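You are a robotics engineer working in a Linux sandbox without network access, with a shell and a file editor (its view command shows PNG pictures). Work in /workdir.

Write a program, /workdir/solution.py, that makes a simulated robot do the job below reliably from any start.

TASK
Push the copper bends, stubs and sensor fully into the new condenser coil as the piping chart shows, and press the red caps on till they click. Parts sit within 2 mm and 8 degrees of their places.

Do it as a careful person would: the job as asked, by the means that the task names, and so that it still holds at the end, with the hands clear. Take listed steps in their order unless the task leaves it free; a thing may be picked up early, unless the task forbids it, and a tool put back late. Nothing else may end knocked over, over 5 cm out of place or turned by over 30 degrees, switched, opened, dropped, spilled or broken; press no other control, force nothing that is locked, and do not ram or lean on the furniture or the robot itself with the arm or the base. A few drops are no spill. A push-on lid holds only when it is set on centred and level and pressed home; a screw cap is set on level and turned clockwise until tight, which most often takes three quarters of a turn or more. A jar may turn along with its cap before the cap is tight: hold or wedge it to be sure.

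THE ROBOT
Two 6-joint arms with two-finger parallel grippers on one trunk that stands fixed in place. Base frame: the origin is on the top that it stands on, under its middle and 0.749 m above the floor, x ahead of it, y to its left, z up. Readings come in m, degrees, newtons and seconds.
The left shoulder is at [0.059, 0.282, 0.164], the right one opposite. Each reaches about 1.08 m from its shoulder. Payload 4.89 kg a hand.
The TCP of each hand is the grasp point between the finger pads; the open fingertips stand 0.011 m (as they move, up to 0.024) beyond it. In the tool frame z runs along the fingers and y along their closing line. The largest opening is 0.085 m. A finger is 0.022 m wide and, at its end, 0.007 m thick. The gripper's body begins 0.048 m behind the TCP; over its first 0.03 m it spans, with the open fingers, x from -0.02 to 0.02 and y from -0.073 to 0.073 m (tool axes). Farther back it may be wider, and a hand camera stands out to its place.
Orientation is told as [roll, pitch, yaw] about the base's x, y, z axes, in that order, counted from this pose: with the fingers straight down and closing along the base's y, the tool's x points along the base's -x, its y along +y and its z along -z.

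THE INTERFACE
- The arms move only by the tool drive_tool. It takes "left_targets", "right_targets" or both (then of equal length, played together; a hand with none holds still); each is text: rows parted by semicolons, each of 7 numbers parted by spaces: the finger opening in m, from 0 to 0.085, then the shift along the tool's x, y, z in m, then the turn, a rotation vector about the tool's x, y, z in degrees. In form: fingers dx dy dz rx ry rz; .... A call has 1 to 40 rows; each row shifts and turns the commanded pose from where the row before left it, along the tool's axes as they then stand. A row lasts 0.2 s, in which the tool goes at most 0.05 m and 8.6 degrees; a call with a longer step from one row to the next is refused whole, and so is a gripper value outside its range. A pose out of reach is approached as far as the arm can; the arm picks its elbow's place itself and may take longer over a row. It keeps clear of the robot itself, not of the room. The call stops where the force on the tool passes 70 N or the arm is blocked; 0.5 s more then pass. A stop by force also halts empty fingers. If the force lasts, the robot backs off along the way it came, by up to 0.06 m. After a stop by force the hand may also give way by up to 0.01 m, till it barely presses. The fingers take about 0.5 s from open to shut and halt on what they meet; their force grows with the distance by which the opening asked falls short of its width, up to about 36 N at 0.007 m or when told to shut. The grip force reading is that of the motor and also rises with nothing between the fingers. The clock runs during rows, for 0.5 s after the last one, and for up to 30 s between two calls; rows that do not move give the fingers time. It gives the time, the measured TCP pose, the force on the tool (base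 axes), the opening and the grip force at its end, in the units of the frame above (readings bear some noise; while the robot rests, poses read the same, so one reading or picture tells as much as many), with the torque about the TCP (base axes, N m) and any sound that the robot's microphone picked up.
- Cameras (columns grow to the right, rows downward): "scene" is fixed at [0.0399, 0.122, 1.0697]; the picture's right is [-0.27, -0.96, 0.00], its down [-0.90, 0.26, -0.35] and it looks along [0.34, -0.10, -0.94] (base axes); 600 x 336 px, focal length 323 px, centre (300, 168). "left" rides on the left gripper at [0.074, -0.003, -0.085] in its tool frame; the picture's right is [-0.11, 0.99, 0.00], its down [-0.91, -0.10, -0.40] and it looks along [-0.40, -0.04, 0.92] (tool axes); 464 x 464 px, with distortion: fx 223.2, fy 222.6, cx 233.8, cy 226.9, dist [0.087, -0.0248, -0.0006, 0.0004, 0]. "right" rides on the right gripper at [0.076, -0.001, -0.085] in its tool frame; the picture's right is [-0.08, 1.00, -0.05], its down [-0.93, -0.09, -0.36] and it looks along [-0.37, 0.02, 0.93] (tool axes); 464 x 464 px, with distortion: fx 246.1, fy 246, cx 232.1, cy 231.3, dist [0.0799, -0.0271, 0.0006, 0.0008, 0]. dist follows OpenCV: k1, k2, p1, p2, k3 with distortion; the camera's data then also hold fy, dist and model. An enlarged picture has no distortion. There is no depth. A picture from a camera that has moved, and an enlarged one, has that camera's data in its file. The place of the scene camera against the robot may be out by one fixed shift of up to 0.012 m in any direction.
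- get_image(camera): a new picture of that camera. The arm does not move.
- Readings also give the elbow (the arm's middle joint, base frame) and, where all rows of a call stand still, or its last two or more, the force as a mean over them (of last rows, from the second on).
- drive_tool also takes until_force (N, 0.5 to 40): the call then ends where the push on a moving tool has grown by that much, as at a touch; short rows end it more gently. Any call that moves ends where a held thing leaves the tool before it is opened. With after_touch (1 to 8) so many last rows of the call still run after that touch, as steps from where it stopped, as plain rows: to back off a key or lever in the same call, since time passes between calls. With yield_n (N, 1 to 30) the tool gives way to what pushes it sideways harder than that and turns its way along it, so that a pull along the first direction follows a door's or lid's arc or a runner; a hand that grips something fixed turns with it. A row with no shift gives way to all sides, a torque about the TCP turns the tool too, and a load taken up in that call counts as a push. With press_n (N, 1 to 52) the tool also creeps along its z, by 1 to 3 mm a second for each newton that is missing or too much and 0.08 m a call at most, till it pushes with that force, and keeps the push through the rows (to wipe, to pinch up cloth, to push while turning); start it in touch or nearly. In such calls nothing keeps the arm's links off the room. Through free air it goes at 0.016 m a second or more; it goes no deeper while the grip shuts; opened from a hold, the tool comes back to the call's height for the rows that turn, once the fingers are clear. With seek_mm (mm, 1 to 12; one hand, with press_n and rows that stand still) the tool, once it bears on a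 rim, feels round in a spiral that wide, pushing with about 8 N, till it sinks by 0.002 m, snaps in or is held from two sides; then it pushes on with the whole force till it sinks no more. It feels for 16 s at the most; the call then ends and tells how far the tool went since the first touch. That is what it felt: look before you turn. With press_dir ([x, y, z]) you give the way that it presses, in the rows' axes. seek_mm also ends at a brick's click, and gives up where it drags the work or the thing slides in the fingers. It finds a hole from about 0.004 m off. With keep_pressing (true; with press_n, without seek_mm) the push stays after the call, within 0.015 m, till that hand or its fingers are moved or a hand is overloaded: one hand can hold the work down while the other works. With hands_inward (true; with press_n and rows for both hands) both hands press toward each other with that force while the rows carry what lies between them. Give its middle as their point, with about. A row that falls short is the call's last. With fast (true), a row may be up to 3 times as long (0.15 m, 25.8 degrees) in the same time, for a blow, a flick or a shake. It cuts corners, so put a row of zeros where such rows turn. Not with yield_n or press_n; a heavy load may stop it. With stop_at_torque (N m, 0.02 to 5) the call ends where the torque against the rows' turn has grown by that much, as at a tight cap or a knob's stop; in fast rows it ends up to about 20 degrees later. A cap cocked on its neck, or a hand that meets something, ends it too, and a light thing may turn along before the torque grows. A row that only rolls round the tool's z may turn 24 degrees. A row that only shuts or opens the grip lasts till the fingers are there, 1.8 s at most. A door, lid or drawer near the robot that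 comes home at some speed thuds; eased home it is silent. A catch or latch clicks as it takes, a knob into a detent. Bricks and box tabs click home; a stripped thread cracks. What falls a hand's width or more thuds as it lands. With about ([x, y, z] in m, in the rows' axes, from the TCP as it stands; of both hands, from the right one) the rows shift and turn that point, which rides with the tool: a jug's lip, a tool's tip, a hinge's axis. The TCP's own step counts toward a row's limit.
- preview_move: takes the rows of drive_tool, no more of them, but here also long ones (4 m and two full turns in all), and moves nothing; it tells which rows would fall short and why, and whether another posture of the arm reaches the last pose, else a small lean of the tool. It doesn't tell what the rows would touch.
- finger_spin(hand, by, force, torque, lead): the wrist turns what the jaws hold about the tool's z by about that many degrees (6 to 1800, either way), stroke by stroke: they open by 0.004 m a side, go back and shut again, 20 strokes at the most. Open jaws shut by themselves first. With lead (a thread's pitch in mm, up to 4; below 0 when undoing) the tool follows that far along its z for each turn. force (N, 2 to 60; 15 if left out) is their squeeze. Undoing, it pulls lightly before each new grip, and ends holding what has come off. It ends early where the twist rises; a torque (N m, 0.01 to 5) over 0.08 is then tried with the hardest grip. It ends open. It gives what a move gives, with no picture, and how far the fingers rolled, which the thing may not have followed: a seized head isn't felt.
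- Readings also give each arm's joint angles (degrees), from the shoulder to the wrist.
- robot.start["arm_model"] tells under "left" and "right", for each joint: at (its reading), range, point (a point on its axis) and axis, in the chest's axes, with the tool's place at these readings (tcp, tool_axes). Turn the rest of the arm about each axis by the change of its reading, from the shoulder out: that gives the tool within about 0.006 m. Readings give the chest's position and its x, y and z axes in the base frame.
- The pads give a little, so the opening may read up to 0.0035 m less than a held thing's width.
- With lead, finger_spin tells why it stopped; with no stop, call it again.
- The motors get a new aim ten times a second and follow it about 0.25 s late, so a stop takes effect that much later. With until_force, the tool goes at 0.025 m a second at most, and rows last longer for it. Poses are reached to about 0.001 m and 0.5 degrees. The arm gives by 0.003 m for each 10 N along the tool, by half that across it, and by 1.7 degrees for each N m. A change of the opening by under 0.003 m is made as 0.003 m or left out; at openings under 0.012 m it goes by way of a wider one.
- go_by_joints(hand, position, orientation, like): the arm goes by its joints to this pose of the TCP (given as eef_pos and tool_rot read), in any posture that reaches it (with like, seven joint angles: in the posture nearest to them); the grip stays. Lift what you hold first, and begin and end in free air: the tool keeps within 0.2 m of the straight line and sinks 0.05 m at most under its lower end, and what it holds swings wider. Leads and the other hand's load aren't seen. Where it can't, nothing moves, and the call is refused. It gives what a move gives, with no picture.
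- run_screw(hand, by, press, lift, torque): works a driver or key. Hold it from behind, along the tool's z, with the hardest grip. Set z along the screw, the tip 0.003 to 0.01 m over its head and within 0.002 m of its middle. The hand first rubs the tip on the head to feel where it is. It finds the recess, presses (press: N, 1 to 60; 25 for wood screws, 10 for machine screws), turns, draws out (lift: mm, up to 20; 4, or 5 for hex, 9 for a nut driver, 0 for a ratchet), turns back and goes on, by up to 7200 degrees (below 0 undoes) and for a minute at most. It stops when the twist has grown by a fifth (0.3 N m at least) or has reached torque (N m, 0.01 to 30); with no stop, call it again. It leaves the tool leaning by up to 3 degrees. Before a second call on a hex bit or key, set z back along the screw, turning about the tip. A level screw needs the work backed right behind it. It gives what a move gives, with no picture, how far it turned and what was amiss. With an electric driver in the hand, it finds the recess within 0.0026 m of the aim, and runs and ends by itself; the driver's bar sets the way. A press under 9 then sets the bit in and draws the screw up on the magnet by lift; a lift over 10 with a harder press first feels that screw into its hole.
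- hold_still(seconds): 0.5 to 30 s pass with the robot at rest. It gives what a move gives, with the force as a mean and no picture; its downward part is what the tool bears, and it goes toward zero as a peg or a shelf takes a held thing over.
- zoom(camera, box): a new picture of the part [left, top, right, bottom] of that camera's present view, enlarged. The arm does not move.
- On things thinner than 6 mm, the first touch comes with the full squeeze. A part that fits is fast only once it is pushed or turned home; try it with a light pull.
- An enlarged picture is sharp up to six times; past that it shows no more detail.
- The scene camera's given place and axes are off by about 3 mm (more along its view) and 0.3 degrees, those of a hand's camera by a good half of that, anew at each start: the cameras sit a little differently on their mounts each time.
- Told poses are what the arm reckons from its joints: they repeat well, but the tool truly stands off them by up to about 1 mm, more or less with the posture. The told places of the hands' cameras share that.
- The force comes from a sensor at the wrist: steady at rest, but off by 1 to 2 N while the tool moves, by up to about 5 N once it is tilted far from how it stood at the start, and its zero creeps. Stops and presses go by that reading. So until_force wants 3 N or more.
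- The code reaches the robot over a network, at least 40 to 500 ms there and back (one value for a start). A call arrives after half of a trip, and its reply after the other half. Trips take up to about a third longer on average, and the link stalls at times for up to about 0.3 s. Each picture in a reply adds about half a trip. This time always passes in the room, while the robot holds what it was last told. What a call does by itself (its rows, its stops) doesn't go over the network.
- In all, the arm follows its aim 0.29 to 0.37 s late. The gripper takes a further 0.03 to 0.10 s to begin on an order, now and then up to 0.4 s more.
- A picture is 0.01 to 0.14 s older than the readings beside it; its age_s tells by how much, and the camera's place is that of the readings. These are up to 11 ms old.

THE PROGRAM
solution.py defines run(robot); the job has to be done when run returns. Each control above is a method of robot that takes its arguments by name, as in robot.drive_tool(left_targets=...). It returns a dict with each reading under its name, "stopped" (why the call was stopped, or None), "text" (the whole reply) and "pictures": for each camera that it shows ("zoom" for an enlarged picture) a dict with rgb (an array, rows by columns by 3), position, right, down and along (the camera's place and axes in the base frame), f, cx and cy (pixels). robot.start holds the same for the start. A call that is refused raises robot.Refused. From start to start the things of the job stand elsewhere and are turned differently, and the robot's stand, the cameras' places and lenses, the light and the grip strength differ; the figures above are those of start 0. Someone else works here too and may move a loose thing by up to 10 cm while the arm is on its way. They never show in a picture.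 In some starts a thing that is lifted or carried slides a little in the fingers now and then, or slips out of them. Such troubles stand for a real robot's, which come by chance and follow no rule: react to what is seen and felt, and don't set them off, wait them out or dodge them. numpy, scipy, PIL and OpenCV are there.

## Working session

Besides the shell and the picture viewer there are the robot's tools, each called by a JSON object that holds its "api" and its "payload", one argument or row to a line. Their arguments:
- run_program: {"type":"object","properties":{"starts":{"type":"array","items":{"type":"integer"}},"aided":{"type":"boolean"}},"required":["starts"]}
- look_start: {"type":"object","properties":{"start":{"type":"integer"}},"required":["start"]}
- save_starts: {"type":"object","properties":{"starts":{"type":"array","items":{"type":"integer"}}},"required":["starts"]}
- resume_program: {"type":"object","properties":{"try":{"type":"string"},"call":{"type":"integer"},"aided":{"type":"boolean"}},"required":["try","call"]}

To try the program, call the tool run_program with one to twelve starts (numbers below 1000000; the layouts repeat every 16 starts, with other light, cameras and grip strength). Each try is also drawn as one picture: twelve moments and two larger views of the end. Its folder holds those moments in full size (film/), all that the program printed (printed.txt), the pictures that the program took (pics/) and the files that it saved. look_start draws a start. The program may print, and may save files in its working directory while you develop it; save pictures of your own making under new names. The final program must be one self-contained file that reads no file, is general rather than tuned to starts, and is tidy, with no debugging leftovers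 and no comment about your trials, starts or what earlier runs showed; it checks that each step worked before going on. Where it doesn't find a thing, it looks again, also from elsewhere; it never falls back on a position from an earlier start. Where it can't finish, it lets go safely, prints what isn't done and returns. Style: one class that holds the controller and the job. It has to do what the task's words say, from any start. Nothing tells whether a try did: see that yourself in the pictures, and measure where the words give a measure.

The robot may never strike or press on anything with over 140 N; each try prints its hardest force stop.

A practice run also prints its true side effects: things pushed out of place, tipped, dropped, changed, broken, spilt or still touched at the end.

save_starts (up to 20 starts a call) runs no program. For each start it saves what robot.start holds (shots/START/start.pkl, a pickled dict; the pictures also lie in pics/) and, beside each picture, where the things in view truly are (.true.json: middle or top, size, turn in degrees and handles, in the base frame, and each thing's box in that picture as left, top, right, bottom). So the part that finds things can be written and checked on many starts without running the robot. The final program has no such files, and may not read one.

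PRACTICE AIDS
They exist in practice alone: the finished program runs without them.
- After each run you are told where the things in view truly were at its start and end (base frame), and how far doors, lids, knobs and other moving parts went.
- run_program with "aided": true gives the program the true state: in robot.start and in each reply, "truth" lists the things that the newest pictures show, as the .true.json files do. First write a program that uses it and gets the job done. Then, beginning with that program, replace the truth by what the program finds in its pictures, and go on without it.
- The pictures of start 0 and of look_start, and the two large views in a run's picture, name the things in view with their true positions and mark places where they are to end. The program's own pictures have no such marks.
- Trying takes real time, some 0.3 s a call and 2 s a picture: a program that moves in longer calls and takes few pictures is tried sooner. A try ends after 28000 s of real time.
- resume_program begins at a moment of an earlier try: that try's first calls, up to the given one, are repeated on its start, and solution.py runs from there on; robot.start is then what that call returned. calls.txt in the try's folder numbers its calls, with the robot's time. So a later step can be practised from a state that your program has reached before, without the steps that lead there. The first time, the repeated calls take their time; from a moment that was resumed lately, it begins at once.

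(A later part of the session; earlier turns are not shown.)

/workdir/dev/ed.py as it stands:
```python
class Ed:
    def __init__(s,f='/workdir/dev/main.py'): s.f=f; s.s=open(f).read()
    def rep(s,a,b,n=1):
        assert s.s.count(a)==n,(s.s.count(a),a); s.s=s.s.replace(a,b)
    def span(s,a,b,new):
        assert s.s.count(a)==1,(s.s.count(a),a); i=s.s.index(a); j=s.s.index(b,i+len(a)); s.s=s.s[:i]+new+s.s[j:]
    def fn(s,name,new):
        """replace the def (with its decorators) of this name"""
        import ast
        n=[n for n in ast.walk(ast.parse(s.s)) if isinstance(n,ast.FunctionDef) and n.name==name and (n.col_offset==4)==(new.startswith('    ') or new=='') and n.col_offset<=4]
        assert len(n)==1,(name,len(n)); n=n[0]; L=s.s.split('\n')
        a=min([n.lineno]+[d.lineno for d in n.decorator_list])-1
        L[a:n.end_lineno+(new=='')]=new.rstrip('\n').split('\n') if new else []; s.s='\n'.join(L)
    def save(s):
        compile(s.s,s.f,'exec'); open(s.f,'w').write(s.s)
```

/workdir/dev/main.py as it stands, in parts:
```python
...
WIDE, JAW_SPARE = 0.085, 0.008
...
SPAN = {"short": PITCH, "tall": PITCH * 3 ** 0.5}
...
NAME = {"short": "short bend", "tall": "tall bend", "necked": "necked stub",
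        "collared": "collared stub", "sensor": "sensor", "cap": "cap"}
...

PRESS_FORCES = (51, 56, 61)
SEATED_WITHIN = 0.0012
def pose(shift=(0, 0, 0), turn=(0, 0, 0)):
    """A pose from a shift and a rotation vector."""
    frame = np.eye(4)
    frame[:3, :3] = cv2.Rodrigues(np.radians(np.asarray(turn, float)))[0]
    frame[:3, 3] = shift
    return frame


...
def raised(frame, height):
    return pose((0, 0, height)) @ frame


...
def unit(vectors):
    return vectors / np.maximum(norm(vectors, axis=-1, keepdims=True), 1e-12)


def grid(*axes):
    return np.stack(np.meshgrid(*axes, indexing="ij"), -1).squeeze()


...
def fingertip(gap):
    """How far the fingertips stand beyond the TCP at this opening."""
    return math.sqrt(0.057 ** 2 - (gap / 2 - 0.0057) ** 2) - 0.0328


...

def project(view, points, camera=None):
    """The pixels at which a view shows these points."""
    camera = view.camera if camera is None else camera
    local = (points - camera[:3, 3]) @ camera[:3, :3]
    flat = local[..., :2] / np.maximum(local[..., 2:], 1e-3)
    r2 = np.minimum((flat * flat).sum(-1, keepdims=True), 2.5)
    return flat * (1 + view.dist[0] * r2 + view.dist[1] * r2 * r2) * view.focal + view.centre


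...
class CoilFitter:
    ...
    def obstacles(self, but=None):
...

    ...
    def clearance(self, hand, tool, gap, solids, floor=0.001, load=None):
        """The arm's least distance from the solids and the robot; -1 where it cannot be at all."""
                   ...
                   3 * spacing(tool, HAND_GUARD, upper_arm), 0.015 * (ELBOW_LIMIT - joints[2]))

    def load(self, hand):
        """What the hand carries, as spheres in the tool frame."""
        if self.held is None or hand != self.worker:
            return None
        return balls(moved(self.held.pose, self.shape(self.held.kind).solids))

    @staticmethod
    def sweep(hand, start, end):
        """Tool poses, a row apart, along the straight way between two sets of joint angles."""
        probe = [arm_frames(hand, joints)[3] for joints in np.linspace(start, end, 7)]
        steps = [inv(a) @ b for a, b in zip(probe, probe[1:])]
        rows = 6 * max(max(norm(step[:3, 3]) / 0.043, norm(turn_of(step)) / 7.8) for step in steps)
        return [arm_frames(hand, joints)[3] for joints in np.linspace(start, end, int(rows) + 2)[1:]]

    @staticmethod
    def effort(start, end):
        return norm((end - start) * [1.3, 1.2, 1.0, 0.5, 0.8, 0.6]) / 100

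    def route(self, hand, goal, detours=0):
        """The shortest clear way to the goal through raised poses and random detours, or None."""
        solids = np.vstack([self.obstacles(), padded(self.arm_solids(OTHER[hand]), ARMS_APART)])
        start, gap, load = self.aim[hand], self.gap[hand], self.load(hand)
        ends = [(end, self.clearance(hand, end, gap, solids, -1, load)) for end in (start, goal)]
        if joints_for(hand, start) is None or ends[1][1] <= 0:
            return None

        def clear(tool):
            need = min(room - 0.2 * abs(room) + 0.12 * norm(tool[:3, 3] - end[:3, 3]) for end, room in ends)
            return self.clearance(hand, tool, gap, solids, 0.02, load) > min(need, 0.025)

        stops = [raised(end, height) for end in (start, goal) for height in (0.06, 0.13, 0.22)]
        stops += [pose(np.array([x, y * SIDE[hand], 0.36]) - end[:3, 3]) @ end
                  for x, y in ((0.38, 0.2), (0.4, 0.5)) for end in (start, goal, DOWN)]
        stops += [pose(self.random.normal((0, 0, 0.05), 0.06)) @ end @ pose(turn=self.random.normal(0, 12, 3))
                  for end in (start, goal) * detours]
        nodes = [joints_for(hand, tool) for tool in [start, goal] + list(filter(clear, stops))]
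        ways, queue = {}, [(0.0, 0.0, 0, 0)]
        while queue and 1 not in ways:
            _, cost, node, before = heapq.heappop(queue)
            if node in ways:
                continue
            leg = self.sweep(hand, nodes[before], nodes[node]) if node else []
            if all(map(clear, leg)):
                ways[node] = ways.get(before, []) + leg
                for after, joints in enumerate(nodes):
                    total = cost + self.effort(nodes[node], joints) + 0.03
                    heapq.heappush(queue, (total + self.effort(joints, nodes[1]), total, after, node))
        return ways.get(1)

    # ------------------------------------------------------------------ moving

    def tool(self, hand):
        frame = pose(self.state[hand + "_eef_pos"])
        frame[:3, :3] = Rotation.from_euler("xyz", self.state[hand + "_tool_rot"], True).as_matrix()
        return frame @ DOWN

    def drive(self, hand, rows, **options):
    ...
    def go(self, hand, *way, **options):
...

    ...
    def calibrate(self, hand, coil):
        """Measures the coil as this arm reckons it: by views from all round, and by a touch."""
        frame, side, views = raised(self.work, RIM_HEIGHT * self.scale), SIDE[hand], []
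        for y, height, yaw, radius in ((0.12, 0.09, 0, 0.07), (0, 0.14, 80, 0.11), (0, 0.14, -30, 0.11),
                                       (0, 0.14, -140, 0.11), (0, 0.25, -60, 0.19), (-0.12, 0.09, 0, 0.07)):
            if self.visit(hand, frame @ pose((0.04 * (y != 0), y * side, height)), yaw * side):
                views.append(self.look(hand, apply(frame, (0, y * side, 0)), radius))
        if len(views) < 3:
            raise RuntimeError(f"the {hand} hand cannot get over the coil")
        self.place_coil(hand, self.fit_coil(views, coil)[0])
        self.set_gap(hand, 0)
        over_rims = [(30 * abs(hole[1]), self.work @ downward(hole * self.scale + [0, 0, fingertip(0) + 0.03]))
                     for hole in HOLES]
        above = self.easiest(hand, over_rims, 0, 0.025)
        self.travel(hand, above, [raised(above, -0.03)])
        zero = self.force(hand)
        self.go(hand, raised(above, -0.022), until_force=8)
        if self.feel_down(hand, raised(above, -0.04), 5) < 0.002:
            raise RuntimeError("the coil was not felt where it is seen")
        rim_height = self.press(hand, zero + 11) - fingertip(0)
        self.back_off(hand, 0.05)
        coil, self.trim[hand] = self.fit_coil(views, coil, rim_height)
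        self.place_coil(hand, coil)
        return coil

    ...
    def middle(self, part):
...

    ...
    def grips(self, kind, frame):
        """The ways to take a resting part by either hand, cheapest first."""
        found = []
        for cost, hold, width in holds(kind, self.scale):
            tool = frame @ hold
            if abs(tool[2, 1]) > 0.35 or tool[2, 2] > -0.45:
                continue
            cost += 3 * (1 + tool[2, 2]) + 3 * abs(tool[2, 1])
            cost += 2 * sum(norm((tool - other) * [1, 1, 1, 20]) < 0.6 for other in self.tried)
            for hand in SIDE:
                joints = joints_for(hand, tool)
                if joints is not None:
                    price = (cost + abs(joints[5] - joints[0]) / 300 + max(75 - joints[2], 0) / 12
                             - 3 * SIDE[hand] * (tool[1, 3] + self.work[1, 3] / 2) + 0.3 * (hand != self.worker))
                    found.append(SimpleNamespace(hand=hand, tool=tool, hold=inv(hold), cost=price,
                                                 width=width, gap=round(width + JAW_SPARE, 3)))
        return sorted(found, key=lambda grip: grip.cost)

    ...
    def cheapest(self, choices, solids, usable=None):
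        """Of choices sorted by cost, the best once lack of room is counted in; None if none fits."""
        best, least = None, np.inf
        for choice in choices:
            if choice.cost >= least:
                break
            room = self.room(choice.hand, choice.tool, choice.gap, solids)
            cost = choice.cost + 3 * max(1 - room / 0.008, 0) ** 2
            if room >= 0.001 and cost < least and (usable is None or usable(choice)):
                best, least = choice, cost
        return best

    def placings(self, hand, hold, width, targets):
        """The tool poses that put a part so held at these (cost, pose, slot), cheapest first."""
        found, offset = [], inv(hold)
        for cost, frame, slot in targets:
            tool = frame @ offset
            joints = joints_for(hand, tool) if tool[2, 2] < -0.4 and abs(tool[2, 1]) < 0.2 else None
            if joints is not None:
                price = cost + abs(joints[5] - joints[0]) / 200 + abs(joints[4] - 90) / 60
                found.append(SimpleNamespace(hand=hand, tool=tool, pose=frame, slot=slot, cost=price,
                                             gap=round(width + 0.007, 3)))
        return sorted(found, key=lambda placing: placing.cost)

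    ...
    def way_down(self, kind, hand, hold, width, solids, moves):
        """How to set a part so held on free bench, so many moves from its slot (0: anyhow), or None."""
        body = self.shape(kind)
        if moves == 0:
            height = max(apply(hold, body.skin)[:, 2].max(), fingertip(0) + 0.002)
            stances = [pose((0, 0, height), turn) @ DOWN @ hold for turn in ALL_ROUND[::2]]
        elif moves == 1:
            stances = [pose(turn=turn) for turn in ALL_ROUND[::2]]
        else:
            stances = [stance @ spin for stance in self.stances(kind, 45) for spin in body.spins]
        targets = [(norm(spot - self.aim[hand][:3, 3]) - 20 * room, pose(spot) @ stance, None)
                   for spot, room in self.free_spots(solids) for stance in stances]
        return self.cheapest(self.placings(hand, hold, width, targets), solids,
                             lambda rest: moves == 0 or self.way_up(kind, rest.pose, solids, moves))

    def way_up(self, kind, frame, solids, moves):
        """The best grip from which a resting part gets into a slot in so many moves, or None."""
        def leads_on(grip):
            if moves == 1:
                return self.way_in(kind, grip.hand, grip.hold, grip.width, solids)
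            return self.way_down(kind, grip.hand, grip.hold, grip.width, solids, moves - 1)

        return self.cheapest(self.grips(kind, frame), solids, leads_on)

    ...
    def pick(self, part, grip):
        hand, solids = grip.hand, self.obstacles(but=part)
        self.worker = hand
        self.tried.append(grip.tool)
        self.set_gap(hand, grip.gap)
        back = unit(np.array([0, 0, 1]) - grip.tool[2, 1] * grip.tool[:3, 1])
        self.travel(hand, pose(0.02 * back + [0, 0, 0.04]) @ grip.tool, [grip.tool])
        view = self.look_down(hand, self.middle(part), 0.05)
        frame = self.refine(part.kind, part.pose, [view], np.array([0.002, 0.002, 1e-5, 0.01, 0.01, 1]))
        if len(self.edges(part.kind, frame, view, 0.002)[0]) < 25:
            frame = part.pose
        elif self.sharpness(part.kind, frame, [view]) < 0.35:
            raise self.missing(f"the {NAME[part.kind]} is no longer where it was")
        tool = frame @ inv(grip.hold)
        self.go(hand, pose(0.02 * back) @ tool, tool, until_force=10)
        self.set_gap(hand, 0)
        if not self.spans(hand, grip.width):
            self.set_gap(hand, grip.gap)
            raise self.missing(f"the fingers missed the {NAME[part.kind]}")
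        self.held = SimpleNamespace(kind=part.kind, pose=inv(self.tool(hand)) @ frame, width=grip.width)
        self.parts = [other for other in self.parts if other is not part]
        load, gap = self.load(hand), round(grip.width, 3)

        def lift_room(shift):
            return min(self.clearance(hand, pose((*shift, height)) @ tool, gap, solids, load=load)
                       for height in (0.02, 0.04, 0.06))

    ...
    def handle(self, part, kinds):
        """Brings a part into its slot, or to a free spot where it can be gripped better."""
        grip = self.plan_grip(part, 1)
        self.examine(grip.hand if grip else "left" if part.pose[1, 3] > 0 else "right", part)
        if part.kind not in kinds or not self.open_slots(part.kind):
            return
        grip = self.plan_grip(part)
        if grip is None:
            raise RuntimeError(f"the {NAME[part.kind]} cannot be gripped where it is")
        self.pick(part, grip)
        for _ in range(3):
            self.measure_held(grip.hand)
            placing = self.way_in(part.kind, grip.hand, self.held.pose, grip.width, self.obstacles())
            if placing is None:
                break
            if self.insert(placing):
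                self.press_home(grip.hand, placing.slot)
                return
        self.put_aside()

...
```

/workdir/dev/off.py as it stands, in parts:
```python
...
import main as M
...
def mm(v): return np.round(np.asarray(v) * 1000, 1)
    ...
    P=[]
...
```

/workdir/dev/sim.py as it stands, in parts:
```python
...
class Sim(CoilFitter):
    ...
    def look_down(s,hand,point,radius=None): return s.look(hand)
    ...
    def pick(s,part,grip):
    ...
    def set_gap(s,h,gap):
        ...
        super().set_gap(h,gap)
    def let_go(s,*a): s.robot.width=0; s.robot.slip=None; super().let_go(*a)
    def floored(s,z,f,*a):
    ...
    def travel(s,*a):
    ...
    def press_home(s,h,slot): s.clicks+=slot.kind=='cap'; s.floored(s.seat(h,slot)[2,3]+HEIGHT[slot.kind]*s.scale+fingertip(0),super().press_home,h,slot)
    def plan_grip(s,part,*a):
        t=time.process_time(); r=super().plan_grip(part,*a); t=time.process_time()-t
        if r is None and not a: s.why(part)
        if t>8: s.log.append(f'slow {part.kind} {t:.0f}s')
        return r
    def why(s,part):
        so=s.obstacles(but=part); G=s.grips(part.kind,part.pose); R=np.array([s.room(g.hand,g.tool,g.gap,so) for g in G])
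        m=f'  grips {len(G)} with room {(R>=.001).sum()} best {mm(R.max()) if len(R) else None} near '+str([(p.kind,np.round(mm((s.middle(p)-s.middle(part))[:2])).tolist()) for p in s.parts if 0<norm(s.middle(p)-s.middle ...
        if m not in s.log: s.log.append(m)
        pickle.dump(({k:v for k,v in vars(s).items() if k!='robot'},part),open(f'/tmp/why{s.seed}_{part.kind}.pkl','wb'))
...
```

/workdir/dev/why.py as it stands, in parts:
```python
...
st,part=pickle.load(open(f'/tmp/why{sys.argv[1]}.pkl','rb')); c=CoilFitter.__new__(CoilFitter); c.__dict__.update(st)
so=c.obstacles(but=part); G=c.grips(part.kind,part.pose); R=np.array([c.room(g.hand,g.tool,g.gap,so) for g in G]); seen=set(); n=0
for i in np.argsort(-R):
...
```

```bash
cd /workdir/dev && python - <<'EOF'
from ed import Ed
e=Ed()
e.fn('room','''    @staticmethod
    def way_out(choice):
        """Poses on the way up from a grip: between the jaws at first, then drifting as it says."""
        start = 0.012 * (np.array([0, 0, 1]) - choice.tool[2, 1] * choice.tool[:3, 1])
        return [choice.tool] + [pose(start + height * np.r_[choice.drift, 1]) @ choice.tool
                                for height in (0, 0.012, 0.028, 0.048)]

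    def room(self, choice, solids, hopeless=LEAST_ROOM):
        """The least clearance on the way to and from a grip."""
        least = 1.0
        for tool in self.way_out(choice):
            least = min(least, self.clearance(choice.hand, tool, choice.gap, solids))
            if least < hopeless:
                break
        return least

    def eased(self, grip, kind, solids):
        """The grip turned and shifted a little, to where it has most room."""
        pad = pose((0, 0, fingertip(grip.width) - 0.005))
        limits = [12 * (kind not in SPAN), 10, 0.003, 0.8, 0.8]

        def varied(amounts):
            spin, pitch, aside, *drift = np.tanh(amounts) * limits
            hold = pad @ pose((aside, 0, 0), (0, pitch, 0)) @ inv(pad) @ grip.hold @ pose(turn=(0, 0, spin))
            changes = {"tool": grip.tool @ grip.hold @ inv(hold), "hold": hold, "drift": drift}
            return SimpleNamespace(**{**vars(grip), **changes})

        def crowding(amounts):
            rooms = [self.clearance(grip.hand, tool, grip.gap, solids) for tool in self.way_out(varied(amounts))]
            return np.logaddexp.reduce(np.array(rooms) / -0.001) + 0.02 * amounts @ amounts

        simplex = np.vstack([np.zeros(5), 0.4 * np.eye(5)])
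        return varied(minimize(crowding, simplex[0], method="Nelder-Mead",
                               options={"initial_simplex": simplex, "maxfev": 120}).x)

    def tight_grips(self, kind, grips, solids):
        """The roomiest of these grips that are unlike each other, each eased."""
        chosen = []
        for grip in sorted(grips, key=lambda grip: -self.clearance(grip.hand, grip.tool, grip.gap, solids)):
            if len(chosen) < 14 and not any(alike(grip, other) for other in chosen):
                chosen.append(grip)
        return sorted((self.eased(grip, kind, solids) for grip in chosen), key=lambda grip: grip.cost)
''')
e.rep("def room(self, choice, solids, hopeless=LEAST_ROOM):","def room(self, choice, solids):")
e.rep("if least < hopeless:","if least < LEAST_ROOM:")
e.rep("room = self.room(choice.hand, choice.tool, choice.gap, solids)","room = self.room(choice, solids)")
e.rep("if room >= 0.001 and cost","if room >= LEAST_ROOM and cost")
e.rep("PRESS_FORCES = ","LEAST_ROOM = 0.001\nPRESS_FORCES = ")
e.rep('''            cost += 2 * sum(norm((tool - other) * [1, 1, 1, 20]) < 0.6 for other in self.tried)
''','')
e.rep('''                    found.append(SimpleNamespace(hand=hand, tool=tool, hold=inv(hold), cost=price,
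                                                 width=width, gap=round(width + JAW_SPARE, 3)))
''','''                    grip = SimpleNamespace(hand=hand, tool=tool, hold=inv(hold), drift=(0, 0),
                                           width=width, gap=round(width + JAW_SPARE, 3))
                    grip.cost = price + 3 * sum(alike(grip, other) for other in self.tried)
                    found.append(grip)
''')
e.rep("self.tried.append(grip.tool)","self.tried.append(grip)")
e.rep("gap=round(width + 0.007, 3)))","drift=(0, 0), gap=round(width + 0.007, 3)))")
e.rep('''def project(view''','''def alike(grip, other):
    return grip.hand == other.hand and norm((grip.tool - other.tool) * [1, 1, 1, 30]) < 0.45


def project(view''')
e.rep("self.way_up(kind, rest.pose, solids, moves))","self.way_up(kind, self.grips(kind, rest.pose), solids, moves))")
e.rep('''    def way_up(self, kind, frame, solids, moves):
        """The best grip from which''','''    def way_up(self, kind, grips, solids, moves):
        """The best of the grips from which''')
e.rep("self.cheapest(self.grips(kind, frame), solids, leads_on)","self.cheapest(grips, solids, leads_on)")
e.fn('plan_grip','''    def plan_grip(self, part):
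        solids, grips = self.obstacles(but=part), self.grips(part.kind, part.pose)
        best = self.way_up(part.kind, grips, solids, 1)
        if best is None or self.room(best, solids) < 0.003:
            grips = sorted(grips + self.tight_grips(part.kind, grips, solids), key=lambda grip: grip.cost)
            best = None
        for moves in (1, 2, 3):
            best = best or self.way_up(part.kind, grips, solids, moves)
        if best is None:
            raise RuntimeError(f"the {NAME[part.kind]} cannot be gripped where it is")
        return best
''')
e.rep('''        grip = self.plan_grip(part, 1)
''','''        grip = self.cheapest(self.grips(part.kind, part.pose), self.obstacles(but=part))
''')
e.rep('''        if grip is None:
            raise RuntimeError(f"the {NAME[part.kind]} cannot be gripped where it is")
        self.pick(''','''        self.pick(''')
e.span('''        back = unit(np.array([0, 0, 1]) - grip.tool''','''        view = self.look_down(hand, self.middle(part), 0.05)''','''        self.travel(hand, self.way_out(grip)[-1], [grip.tool])
''')
e.span('''        tool = frame @ inv(grip.hold)
        self.go(hand, pose(0.02''','''        self.set_gap(hand, 0)''','''        way = [frame @ inv(part.pose) @ tool for tool in self.way_out(grip)]
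        self.go(hand, *way[-2::-1], until_force=10)
''')
e.span('''        def lift_room(shift):''','''    def let_go''','''        def lift(shift):
            return [pose((*shift, 0)) @ tool for tool in way[1:]]

        def ease(shift):
            room = min(self.clearance(hand, tool, gap, solids, load=load) for tool in lift(shift)[1:])
            return min(room, 0.005) - norm(shift) / 10

        shift = max(grid((0, -0.006, 0.006), (0, -0.006, 0.006)).reshape(-1, 2), key=ease)
        self.go(hand, raised(way[0], 0.003), *lift(shift))

''')
e.save()
e=Ed('sim.py')
e.fn('plan_grip','''    def plan_grip(s,part):
        t=time.process_time()
        try: r=super().plan_grip(part)
        except RuntimeError: s.why(part); raise
        t=time.process_time()-t; ro=s.room(r,s.obstacles(but=part))
        if t>15: s.log.append(f'slow {part.kind} {t:.0f}s')
        if ro<.002 and s.seed<13: s.log.append(f'tight {part.kind} {mm(ro)}')
        return r
''')
e.rep("s.room(g.hand,g.tool,g.gap,so)","s.room(g,so)")
e.save()
EOF
sed -i 's/c.room(g.hand,g.tool,g.gap,so)/c.room(g,so)/' why.py; timeout 570 python sim.py 0 13 2>&1 | cut -c1-200 | head -70
```

```text
1: home 17 y -0.03 t 766 cpu 13 drops 0 downs 0
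0: home 17 y -0.01 t 784 cpu 20 drops 0 downs 0
2: home 17 y -0.03 t 754 cpu 11 drops 0 downs 0
3: home 17 y -0.16 t 791 cpu 12 drops 0 downs 0
4: home 17 y -0.01 t 831 cpu 36 drops 0 downs 2
6: home 17 y -0.04 t 769 cpu 10 drops 0 downs 0
5: home 17 y -0.10 t 803 cpu 50 drops 0 downs 2
     slow short 17s
8: home 17 y -0.06 t 778 cpu 10 drops 0 downs 0
7: home 17 y -0.09 t 845 cpu 28 drops 0 downs 2
9: home 17 y -0.15 t 780 cpu 11 drops 0 downs 0
11: home 17 y -0.28 t 769 cpu 10 drops 0 downs 0
12: home 17 y -0.07 t 768 cpu 8 drops 0 downs 0
10: home 17 y -0.15 t 811 cpu 40 drops 0 downs 2
```

```bash
cd /workdir && wc -l dev/main.py dev/hooks.py && sed -n 1,420p dev/main.py
```

```text
 1526 dev/main.py
  115 dev/hooks.py
 1641 total
"""Fits the bends, stubs, sensor and caps into the condenser coil as its piping chart shows.

The coil's tube ends locate the work and calibrate the hand cameras. Each part is found by its
outline, gripped where the arm has room, measured in the fingers by the other hand's camera, led
into its place by touch, and pressed home with the shut fingertips.

Poses are 4 x 4 matrices, lengths are in metres and angles in degrees. The coil's frame lies on the
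bench under its middle, x towards the back row. A part's frame lies at its foot, z up.
"""
import heapq
import itertools
import math
from functools import lru_cache
from types import SimpleNamespace

import cv2
import numpy as np
from numpy.linalg import inv, norm
from scipy.optimize import least_squares, minimize
from scipy.spatial import cKDTree
from scipy.spatial.transform import Rotation

SIDE = {"left": 1.0, "right": -1.0}
OTHER = {"left": "right", "right": "left"}
DOWN = np.diag([-1.0, 1.0, -1.0, 1.0])
MIRROR = {"left": np.diag([1.0, -1.0, 1.0, 1.0]), "right": np.eye(4)}

# The right arm; the left one is its mirror image.
SHOULDER = np.array([0.06, -0.42, 0.164])
UPPER_ARM, FOREARM, WRIST_SIDE, WRIST, TOOL = 0.425, 0.392, 0.134, 0.1, 0.242
JOINT_RANGE = np.array([[-130, -75, 18, -58, 20, -169], [130, 105, 160, 266, 160, 169]])
WIDE, JAW_SPARE = 0.085, 0.008
ARM_YIELD = 0.0003  # metres for each newton
# The robot refuses to come closer to itself than this.
ELBOW_LIMIT, ARMS_APART = 158, 0.036
HAND_GUARD = np.array([[0, 0, -0.02, 0.073], [0, 0, -0.06, 0.073], [0.082, 0, -0.099, 0.034]])

# The work at nominal size; the measured pitch of the coil scales it.
PITCH, TUBE, RIM_RADIUS, RIM_HEIGHT = 0.031, 0.006, 0.0082, 0.095
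HOLES = np.array([[(row - 0.5) * PITCH * 0.75 ** 0.5, (5.75 - row / 2 - i) * PITCH, RIM_HEIGHT]
                  for row in (0, 1) for i in range(12)])
WELL = np.array([-0.042, 0.0, 0.092])
HEIGHT = {"short": 0.0365, "tall": 0.0525, "necked": 0.044, "collared": 0.05, "sensor": 0.0415,
          "cap": 0.017}
DEPTH = {"short": 0.009, "tall": 0.009, "necked": 0.009, "collared": 0.009, "sensor": 0.02,
         "cap": 0.012}
SPAN = {"short": PITCH, "tall": PITCH * 3 ** 0.5}
PROFILE_MM = {
    "necked": [(0, 5.2), (1, 6), (25, 6), (30, 3.15), (44, 3.15)],
    "collared": [(0, 5.2), (1, 6), (35.5, 6), (36, 8.2), (37, 8.2), (38, 6), (50, 6)],
    "sensor": [(0, 2.3), (1, 2.85), (21, 2.85), (21.1, 5.7), (38.5, 5.7), (41.5, 3.8)],
    "cap": [(0, 9), (16, 9), (17, 8.2)],
}
# Where a part can be pinched: the point between the pads, the turns that take y to the closing
# line, the width there and a cost.
FACES, ENDS = [(0, 0, 0), (0, 0, 180)], [(90, 0, 0), (-90, 0, 0)]
LEGS, ALL_ROUND = [(0, 0, 90), (0, 0, 270)], [(0, 0, turn) for turn in range(0, 360, 15)]
PINCHES = {
    "short": [((0, 0, 0.0305), FACES, 0.012, 0), ((0, 0, 0.013), LEGS, 0.043, 2),
              ((0.0155, 0, 0.009), LEGS, 0.012, 4), ((-0.0155, 0, 0.009), LEGS, 0.012, 4)],
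    "tall": [((0, 0, 0.0475), FACES, 0.012, 0), ((0, 0, 0.027), LEGS, 0.0657, 2),
             ((0.0268, 0, 0.02), LEGS, 0.012, 4), ((-0.0268, 0, 0.02), LEGS, 0.012, 4)],
    "necked": [((0, 0, 0.039), ALL_ROUND, 0.0063, 0), ((0, 0, 0.02), ALL_ROUND, 0.012, 2),
               ((0, 0, 0.022), ENDS, 0.044, 3)],
    "collared": [((0, 0, 0.046), ALL_ROUND, 0.012, 0), ((0, 0, 0.017), ALL_ROUND, 0.012, 2),
                 ((0, 0, 0.025), ENDS, 0.05, 3)],
    "sensor": [((0, 0, 0.034), ALL_ROUND, 0.0114, 0), ((0, 0, 0.0207), ENDS, 0.0415, 3)],
    "cap": [((0, 0, 0.011), ALL_ROUND, 0.018, 0), ((0, 0, 0.0085), ENDS, 0.017, 3)],
}
# Where that point lies on the pads: beside their middle, behind their edge, and a cost.
ON_PAD = [(0, 0.007, 0), (0, 0.0045, 0.4), (-0.006, 0.007, 0.7), (0.006, 0.007, 0.7),
          (-0.0075, 0.003, 1.2), (0.0075, 0.003, 1.2)]
COLOUR = {"sensor": "blue", "cap": "red"}
NAME = {"short": "short bend", "tall": "tall bend", "necked": "necked stub",
        "collared": "collared stub", "sensor": "sensor", "cap": "cap"}
# What is left over of the parts that go into the coil gets a second turn before the caps.
STAGES = (("short",), ("tall",), ("necked", "collared"), ("sensor",)) * 2 + (("cap",),)

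# Boxes (low and high corner) to keep out of: the coil, and the bench's fixed equipment round it.
COIL_TOP = [((-0.0335, -0.1975, 0.077), (0.0335, 0.1975, 0.081)),
            ((-0.022, -0.187, 0.08), (0.022, 0.187, RIM_HEIGHT)),
            ((-0.052, -0.012, 0.069), (-0.033, 0.012, 0.073)),
            ((-0.048, -0.006, 0.07), (-0.036, 0.006, 0.092))]
COIL_FOOT = [((-0.032, -0.19, 0), (0.032, 0.19, 0.078)),
             ((-0.05, -0.203, 0), (0.05, 0.203, 0.008)),
             ((-0.039, 0.127, 0), (0.039, 0.169, 0.048)),
             ((-0.039, -0.169, 0), (0.039, -0.127, 0.048))]
RACK = [((-0.101, -0.064, 0), (0.101, 0.064, 0.016))]
HOLDER = [((-0.007, -0.007, 0), (0.007, 0.007, 0.02)),
          ((-0.016, -0.01, 0), (0.016, 0.01, 0.004)),
          ((-0.01, -0.016, 0), (0.01, 0.016, 0.004))]
TALL_FIXTURES = [((0.38, -2, 0), (0.6, 2, 2)),
                 ((0.108, 0.445, 0), (0.172, 1.5, 0.066)),
                 ((0.24, 0.41, 0), (0.305, 0.475, 0.245)),
                 ((0.2, 0.455, 0), (0.345, 0.6, 0.285)),
                 ((0.15, 0.5, 0), (0.22, 0.57, 0.265)),
                 ((0.17, 0.665, 0), (0.4, 1.5, 0.275))]

LEAST_ROOM = 0.001
PRESS_FORCES = (51, 56, 61)
SEATED_WITHIN = 0.0012


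def pose(shift=(0, 0, 0), turn=(0, 0, 0)):
    """A pose from a shift and a rotation vector."""
    frame = np.eye(4)
    frame[:3, :3] = cv2.Rodrigues(np.radians(np.asarray(turn, float)))[0]
    frame[:3, 3] = shift
    return frame


def turn_of(frame):
    return Rotation.from_matrix(frame[:3, :3]).as_rotvec(degrees=True)


def raised(frame, height):
    return pose((0, 0, height)) @ frame


def downward(position, yaw=0.0, pitch=0.0):
    """A tool pose with the fingers down, pitched about their closing line."""
    return pose(position, (0, 0, yaw)) @ pose(turn=(0, pitch, 0)) @ DOWN


def apply(frame, points):
    return np.asarray(points) @ frame[:3, :3].T + frame[:3, 3]


def unit(vectors):
    return vectors / np.maximum(norm(vectors, axis=-1, keepdims=True), 1e-12)


def grid(*axes):
    return np.stack(np.meshgrid(*axes, indexing="ij"), -1).squeeze()


def boxes(corners, radius=0.0):
    """Solids, one a row: three axes, middle, half sizes and the radius of a skin round the box."""
    low, high = np.array(corners, float).transpose(1, 0, 2)
    return np.c_[np.tile(np.eye(3).ravel(), (len(low), 1)), (low + high) / 2, abs(high - low) / 2,
                 np.full(len(low), radius)]


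def rod(start, end, radius, half_width=0.0):
    """A round-ended solid between two points, which may be widened along x."""
    start, end = np.asarray(start, float), np.asarray(end, float)
    z = unit(end - start)
    y = unit(np.array([0, z[2], -z[1]])) if abs(z[0]) < 0.9999 else np.array([0.0, 1.0, 0.0])
    x = [y[1] * z[2] - y[2] * z[1], y[2] * z[0], -y[1] * z[0]]
    sizes = [half_width, 0, norm(end - start) / 2, radius]
    return np.concatenate([x, y, z, (start + end) / 2, sizes])[None]


def moved(frame, solids):
    axes = solids[:, :9].reshape(-1, 3, 3) @ frame[:3, :3].T
    return np.hstack([axes.reshape(-1, 9), apply(frame, solids[:, 9:12]), solids[:, 12:]])


def padded(solids, margin):
    return np.c_[solids[:, :15], solids[:, 15] + margin]


def distances(points, solids):
    """How far each point is from the nearest solid; below zero inside it."""
    axes = solids[:, :9].reshape(-1, 3, 3).transpose(1, 0, 2)
    local = axes @ points.T - (axes * solids[:, 9:12]).sum(2)[..., None]
    beyond = abs(local) - solids[:, 12:15].T[..., None]
    outside = np.sqrt((np.maximum(beyond, 0) ** 2).sum(0)) + np.minimum(beyond.max(0), 0)
    return (outside - solids[:, 15:]).min(0)


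def spacing(frame, spheres, solids):
    """The least distance from spheres (x, y, z, radius) that ride on a frame to the solids."""
    return (distances(apply(frame, spheres[:, :3]), solids) - spheres[:, 3]).min()


def crossed(eye, rays, solids):
    """Which rays from the eye meet one of the solids."""
    hit = np.zeros(rays.shape[:-1], bool)
    for solid in solids:
        axes, half = solid[:9].reshape(3, 3), solid[12:15] + solid[15]
        slope = 1 / (axes @ rays.reshape(-1, 3).T + 1e-12)
        middle, spread = (axes @ (solid[9:12] - eye))[:, None] * slope, half[:, None] * abs(slope)
        enter, leave = (middle - spread).max(0), (middle + spread).min(0)
        hit |= ((enter < leave) & (enter > 0)).reshape(hit.shape)
    return hit


def balls(solids):
    """Spheres that stand for the solids in tests of clearance."""
    found = []
    for solid in solids:
        step = max(1.3 * solid[15], 0.007)
        ticks = [np.linspace(-half, half, math.ceil(2 * half / step) + 1) for half in solid[12:15]]
        points = grid(*ticks).reshape(-1, 3) @ solid[:9].reshape(3, 3) + solid[9:12]
        found.append(np.c_[points, np.full(len(points), solid[15])])
    return np.vstack(found)


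def fingertip(gap):
    """How far the fingertips stand beyond the TCP at this opening."""
    return math.sqrt(0.057 ** 2 - (gap / 2 - 0.0057) ** 2) - 0.0328


def finger_solids(gap):
    tip, y = fingertip(gap), gap / 2
    one = boxes([((-0.011, y, tip - 0.037), (0.011, y + 0.007, tip)),
                 ((-0.0075, y + 0.007, tip - 0.04), (0.0075, y + 0.0135, tip - 0.0065))])
    return np.vstack([one, moved(MIRROR["left"], one)])


@lru_cache(None)
def hand_solids(gap):
    """The gripper in the tool frame; the last solid is its camera."""
    tip, y = fingertip(gap), gap / 2
    knuckle = (0, 0.057 + 0.14 * gap, -0.063 - 0.3 * gap)
    links = np.vstack([rod((0, y + 0.007, tip - 0.044), (0, 0.013, -0.078), 0.007, 0.0125),
                       rod((0, y + 0.025, tip - 0.049), knuckle, 0.008, 0.008)])
    return np.vstack([finger_solids(gap), links, moved(MIRROR["left"], links),
                      boxes([((-0.003, -0.026, -0.1), (0.003, 0.026, -0.066))], 0.018),
                      rod((0, 0, -0.125), (0, 0, -0.265), 0.046),
                      boxes([((-0.047, -0.008, -0.115), (-0.04, 0.008, -0.092))], 0.016),
                      rod((0.05, 0, -0.115), (0.082, 0, -0.099), 0.027)])


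@lru_cache(None)
def hand_balls(gap):
    return balls(hand_solids(gap))


def joints_for(hand, tool):
    """The joint angles that give this tool pose with the elbow up, or None."""
    tool = MIRROR[hand] @ tool @ MIRROR[hand]
    x, y, z = tool[:3, 3] - TOOL * tool[:3, 2] - SHOULDER
    if math.hypot(x, y) < WRIST_SIDE + 0.025:
        return None
    pan = math.atan2(y, x) - math.asin(WRIST_SIDE / math.hypot(x, y))
    local = pose(turn=(0, 0, -math.degrees(pan))) @ tool @ DOWN
    dip = math.atan2(local[0, 2], local[2, 2])
    out = math.sqrt(x * x + y * y - WRIST_SIDE ** 2) - WRIST * math.cos(dip)
    up = z + WRIST * math.sin(dip)
    cosine = (out * out + up * up - UPPER_ARM ** 2 - FOREARM ** 2) / (2 * UPPER_ARM * FOREARM)
    if max(abs(cosine), abs(local[1, 2])) >= 1:
        return None
    elbow = math.acos(cosine)
    lift = math.atan2(out, up) - math.atan2(FOREARM * math.sin(elbow), UPPER_ARM + FOREARM * cosine)
    joints = np.degrees([pan, lift, elbow, lift + elbow - dip, math.acos(-local[1, 2]),
                         -math.atan2(local[1, 0], local[1, 1])])
    return joints if ((joints > JOINT_RANGE[0]) & (joints < JOINT_RANGE[1])).all() else None


def arm_frames(hand, joints):
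    """The frames of the shoulder, elbow, wrist and tool."""
    pan, lift, bend, dip, roll, spin = joints
    shoulder = MIRROR[hand] @ pose(SHOULDER, (0, 0, pan)) @ pose(turn=(0, lift, 0))
    elbow = shoulder @ pose((0, 0, UPPER_ARM), (0, bend, 0))
    wrist = elbow @ pose((0, WRIST_SIDE, FOREARM), (0, -dip, 0))
    tool = wrist @ pose((WRIST, 0, 0), (90 - roll, 0, 0)) @ DOWN @ pose((0, 0, TOOL), (0, 0, spin))
    return shoulder, elbow, wrist, tool @ MIRROR[hand]


@lru_cache(None)
def link_solids():
    """The upper arm, forearm and wrist, each in its own frame."""
    return (np.vstack([rod((0, 0, 0), (0, 0.16, 0), 0.066),
                       rod((0, 0.138, 0), (0, 0.138, UPPER_ARM), 0.06),
                       rod((0, 0, UPPER_ARM), (0, 0.16, UPPER_ARM), 0.066)]),
            rod((0, 0.007, 0), (0, 0.007, FOREARM), 0.05),
            np.vstack([rod((0, -0.155, 0), (0, 0, 0), 0.05),
                       rod((-0.025, 0, 0), (WRIST, 0, 0), 0.05)]))


@lru_cache(None)
def link_balls():
    return [balls(solids) for solids in link_solids()]


def parking(hand):
    return downward((0.37, 0.6 * SIDE[hand], 0.38), -30 * SIDE[hand])


@lru_cache(None)
def parked_arm(hand):
    """The room that an upper arm takes up even when it is parked."""
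    shoulder = arm_frames(hand, joints_for(hand, parking(hand)))[0]
    return padded(moved(shoulder, link_solids()[0]), ARMS_APART)


@lru_cache(None)
def arm_base(hand):
    return moved(MIRROR[hand], rod(SHOULDER * [1, 1, 0], SHOULDER, 0.068))


@lru_cache(None)
def shape(kind, scale):
    """A part as a run of rings, as points all over its skin, and as solids."""
    if kind in SPAN:
        arc, half, radius = np.linspace(0, np.pi / 2, 7), SPAN[kind] / 2, PITCH / 2
        leg = HEIGHT[kind] - TUBE - radius
        x = np.r_[-half, -half, radius - half - radius * np.cos(arc)]
        z, lean = np.r_[0, 0.001, leg + radius * np.sin(arc)], np.r_[0, 0, arc]
        x, z, lean = np.r_[x, -x[::-1]], np.r_[z, z[::-1]], np.r_[lean, np.pi - lean[::-1]]
        radii = np.where(z > 0, TUBE, 0.0052)
        knots = np.c_[x, 0 * x, np.maximum(z, TUBE)][[0, 3, 6, 11, 14, 17]] * scale
        solids = np.vstack([rod(a, b, TUBE + 0.001) for a, b in zip(knots, knots[1:])])
    else:
        z, radii = np.array(PROFILE_MM[kind]).T / 1000
        x = lean = 0 * z
        core = radii.max() - 0.005
        solids = boxes([((-core, -core, 0.005), (core, core, z[-1] * scale - 0.005))], 0.005)
    around = np.linspace(0, 2 * np.pi, 24, endpoint=False)[:, None]
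    across = np.c_[np.cos(lean), 0 * lean, -np.sin(lean)][:, None]
    spokes = np.cos(around) * across + np.sin(around) * [0, 1, 0]
    rings = (np.c_[x, 0 * x, z][:, None] + radii[:, None, None] * spokes) * scale
    skin = [np.linspace(a, b, int(norm(a - b, axis=1).max() / 0.0008) + 2)
            for a, b in zip(rings, rings[1:])]
    pieces = {"warm": rings[:3], "blue": rings[3:]} if kind == "sensor" else {"warm": rings}
    return SimpleNamespace(rings=rings, pieces=pieces, skin=np.vstack(skin).reshape(-1, 3), solids=solids,
                           spins=[pose(turn=turn) for turn in (FACES if kind in SPAN else ALL_ROUND)],
                           middle=np.array([0, 0, HEIGHT[kind] * scale / 2]))


@lru_cache(None)
def holds(kind, scale):
    """The ways to hold a part: cost, the tool's pose in the part's frame, and width."""
    found, skin = [], shape(kind, scale).skin
    for point, turns, width, cost in PINCHES[kind]:
        point, width = np.multiply(point, scale), width * scale
        jaws = np.vstack([finger_solids(width + spare) for spare in (0.001, JAW_SPARE)])
        for pitch, (aside, depth, extra) in itertools.product(range(-165, 181, 15), ON_PAD):
            jaw = downward((0, 0, 0), 0, pitch) @ pose((aside, 0, depth - fingertip(width)))
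            for turn in turns:
                tool = pose(point, turn) @ jaw
                if kind in SPAN or turn == turns[0]:
                    fits = distances(apply(inv(tool), skin), jaws).min() > 0
                if fits:
                    found.append((cost + extra + 3 * math.acos(np.clip(-tool[2, 2], -1, 1)), tool, width))
    return found


def alike(grip, other):
    return grip.hand == other.hand and norm((grip.tool - other.tool) * [1, 1, 1, 30]) < 0.45


def project(view, points, camera=None):
    """The pixels at which a view shows these points."""
    camera = view.camera if camera is None else camera
    local = (points - camera[:3, 3]) @ camera[:3, :3]
    flat = local[..., :2] / np.maximum(local[..., 2:], 1e-3)
    r2 = np.minimum((flat * flat).sum(-1, keepdims=True), 2.5)
    return flat * (1 + view.dist[0] * r2 + view.dist[1] * r2 * r2) * view.focal + view.centre


def rays_of(view, pixels):
    flat = bent = (pixels - view.centre) / view.focal
    for _ in range(4):
        r2 = np.minimum((flat * flat).sum(-1, keepdims=True), 2.5)
        flat = bent / (1 + view.dist[0] * r2 + view.dist[1] * r2 * r2)
    return flat @ view.camera[:3, :2].T + view.camera[:3, 2]


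def pixels_per_metre(view, point):
    return view.focal[0] / max((point - view.camera[:3, 3]) @ view.camera[:3, 2], 0.05)


def sample(image, pixels):
    """The image's values at these pixels; zero outside it."""
    where = pixels.reshape(len(pixels), -1, 2).astype(np.float32)
    values = cv2.remap(image, where, None, cv2.INTER_LINEAR)
    return values.reshape(pixels.shape[:-1] + image.shape[2:])


def blurred(image, sigma):
    return cv2.GaussianBlur(image.astype(np.float32), (0, 0), sigma)


def ramp(values, low, high):
    return np.clip((values - low) / (high - low), 0, 1).astype(np.float32)


def disc(radius):
    return cv2.getStructuringElement(cv2.MORPH_ELLIPSE, (2 * round(radius) + 1,) * 2)


def shown(view, solids):
    """The mask of where the solids lie in a view."""
    height, width = view.rgb.shape[:2]
    pixels = grid(np.arange(1.5, height, 4), np.arange(1.5, width, 4))[..., ::-1]
    hit = crossed(view.camera[:3, 3], rays_of(view, pixels), solids)
    return cv2.resize(hit.astype(np.float32), (width, height))


def silhouette(rings, border):
    """The mask of a run of projected rings, and where its first pixel lies."""
    corner = np.floor(rings.min((0, 1))) - border
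    mask = np.zeros((np.ceil(rings.max((0, 1))) - corner + border + 1).astype(int)[::-1], np.uint8)
    fine = np.round((rings - corner) * 16).astype(np.int32)
    for i in range(len(fine) - 1):
        cv2.fillConvexPoly(mask, cv2.convexHull(fine[i:i + 2].reshape(-1, 2)), 1, shift=4)
    return mask, corner


class CoilFitter:
    """Drives both arms and does the job. A step that does not work raises RuntimeError."""

    def __init__(self, robot):
        self.robot = robot
        self.state = robot.start
        self.aim = {hand: self.tool(hand) for hand in SIDE}
        self.gap = dict.fromkeys(SIDE, WIDE)
        self.trim = {hand: np.eye(4) for hand in SIDE}
        self.lens = {hand: self.view_of(hand, robot.start["pictures"][hand]) for hand in SIDE}
        self.mount = {hand: inv(self.tool(hand)) @ self.lens[hand].camera for hand in SIDE}
        self.coil = {}
        self.work = np.eye(4)
        self.chart = None
        self.scale = 1.0
        self.slots = []
        self.parts = []
        self.held = None
```

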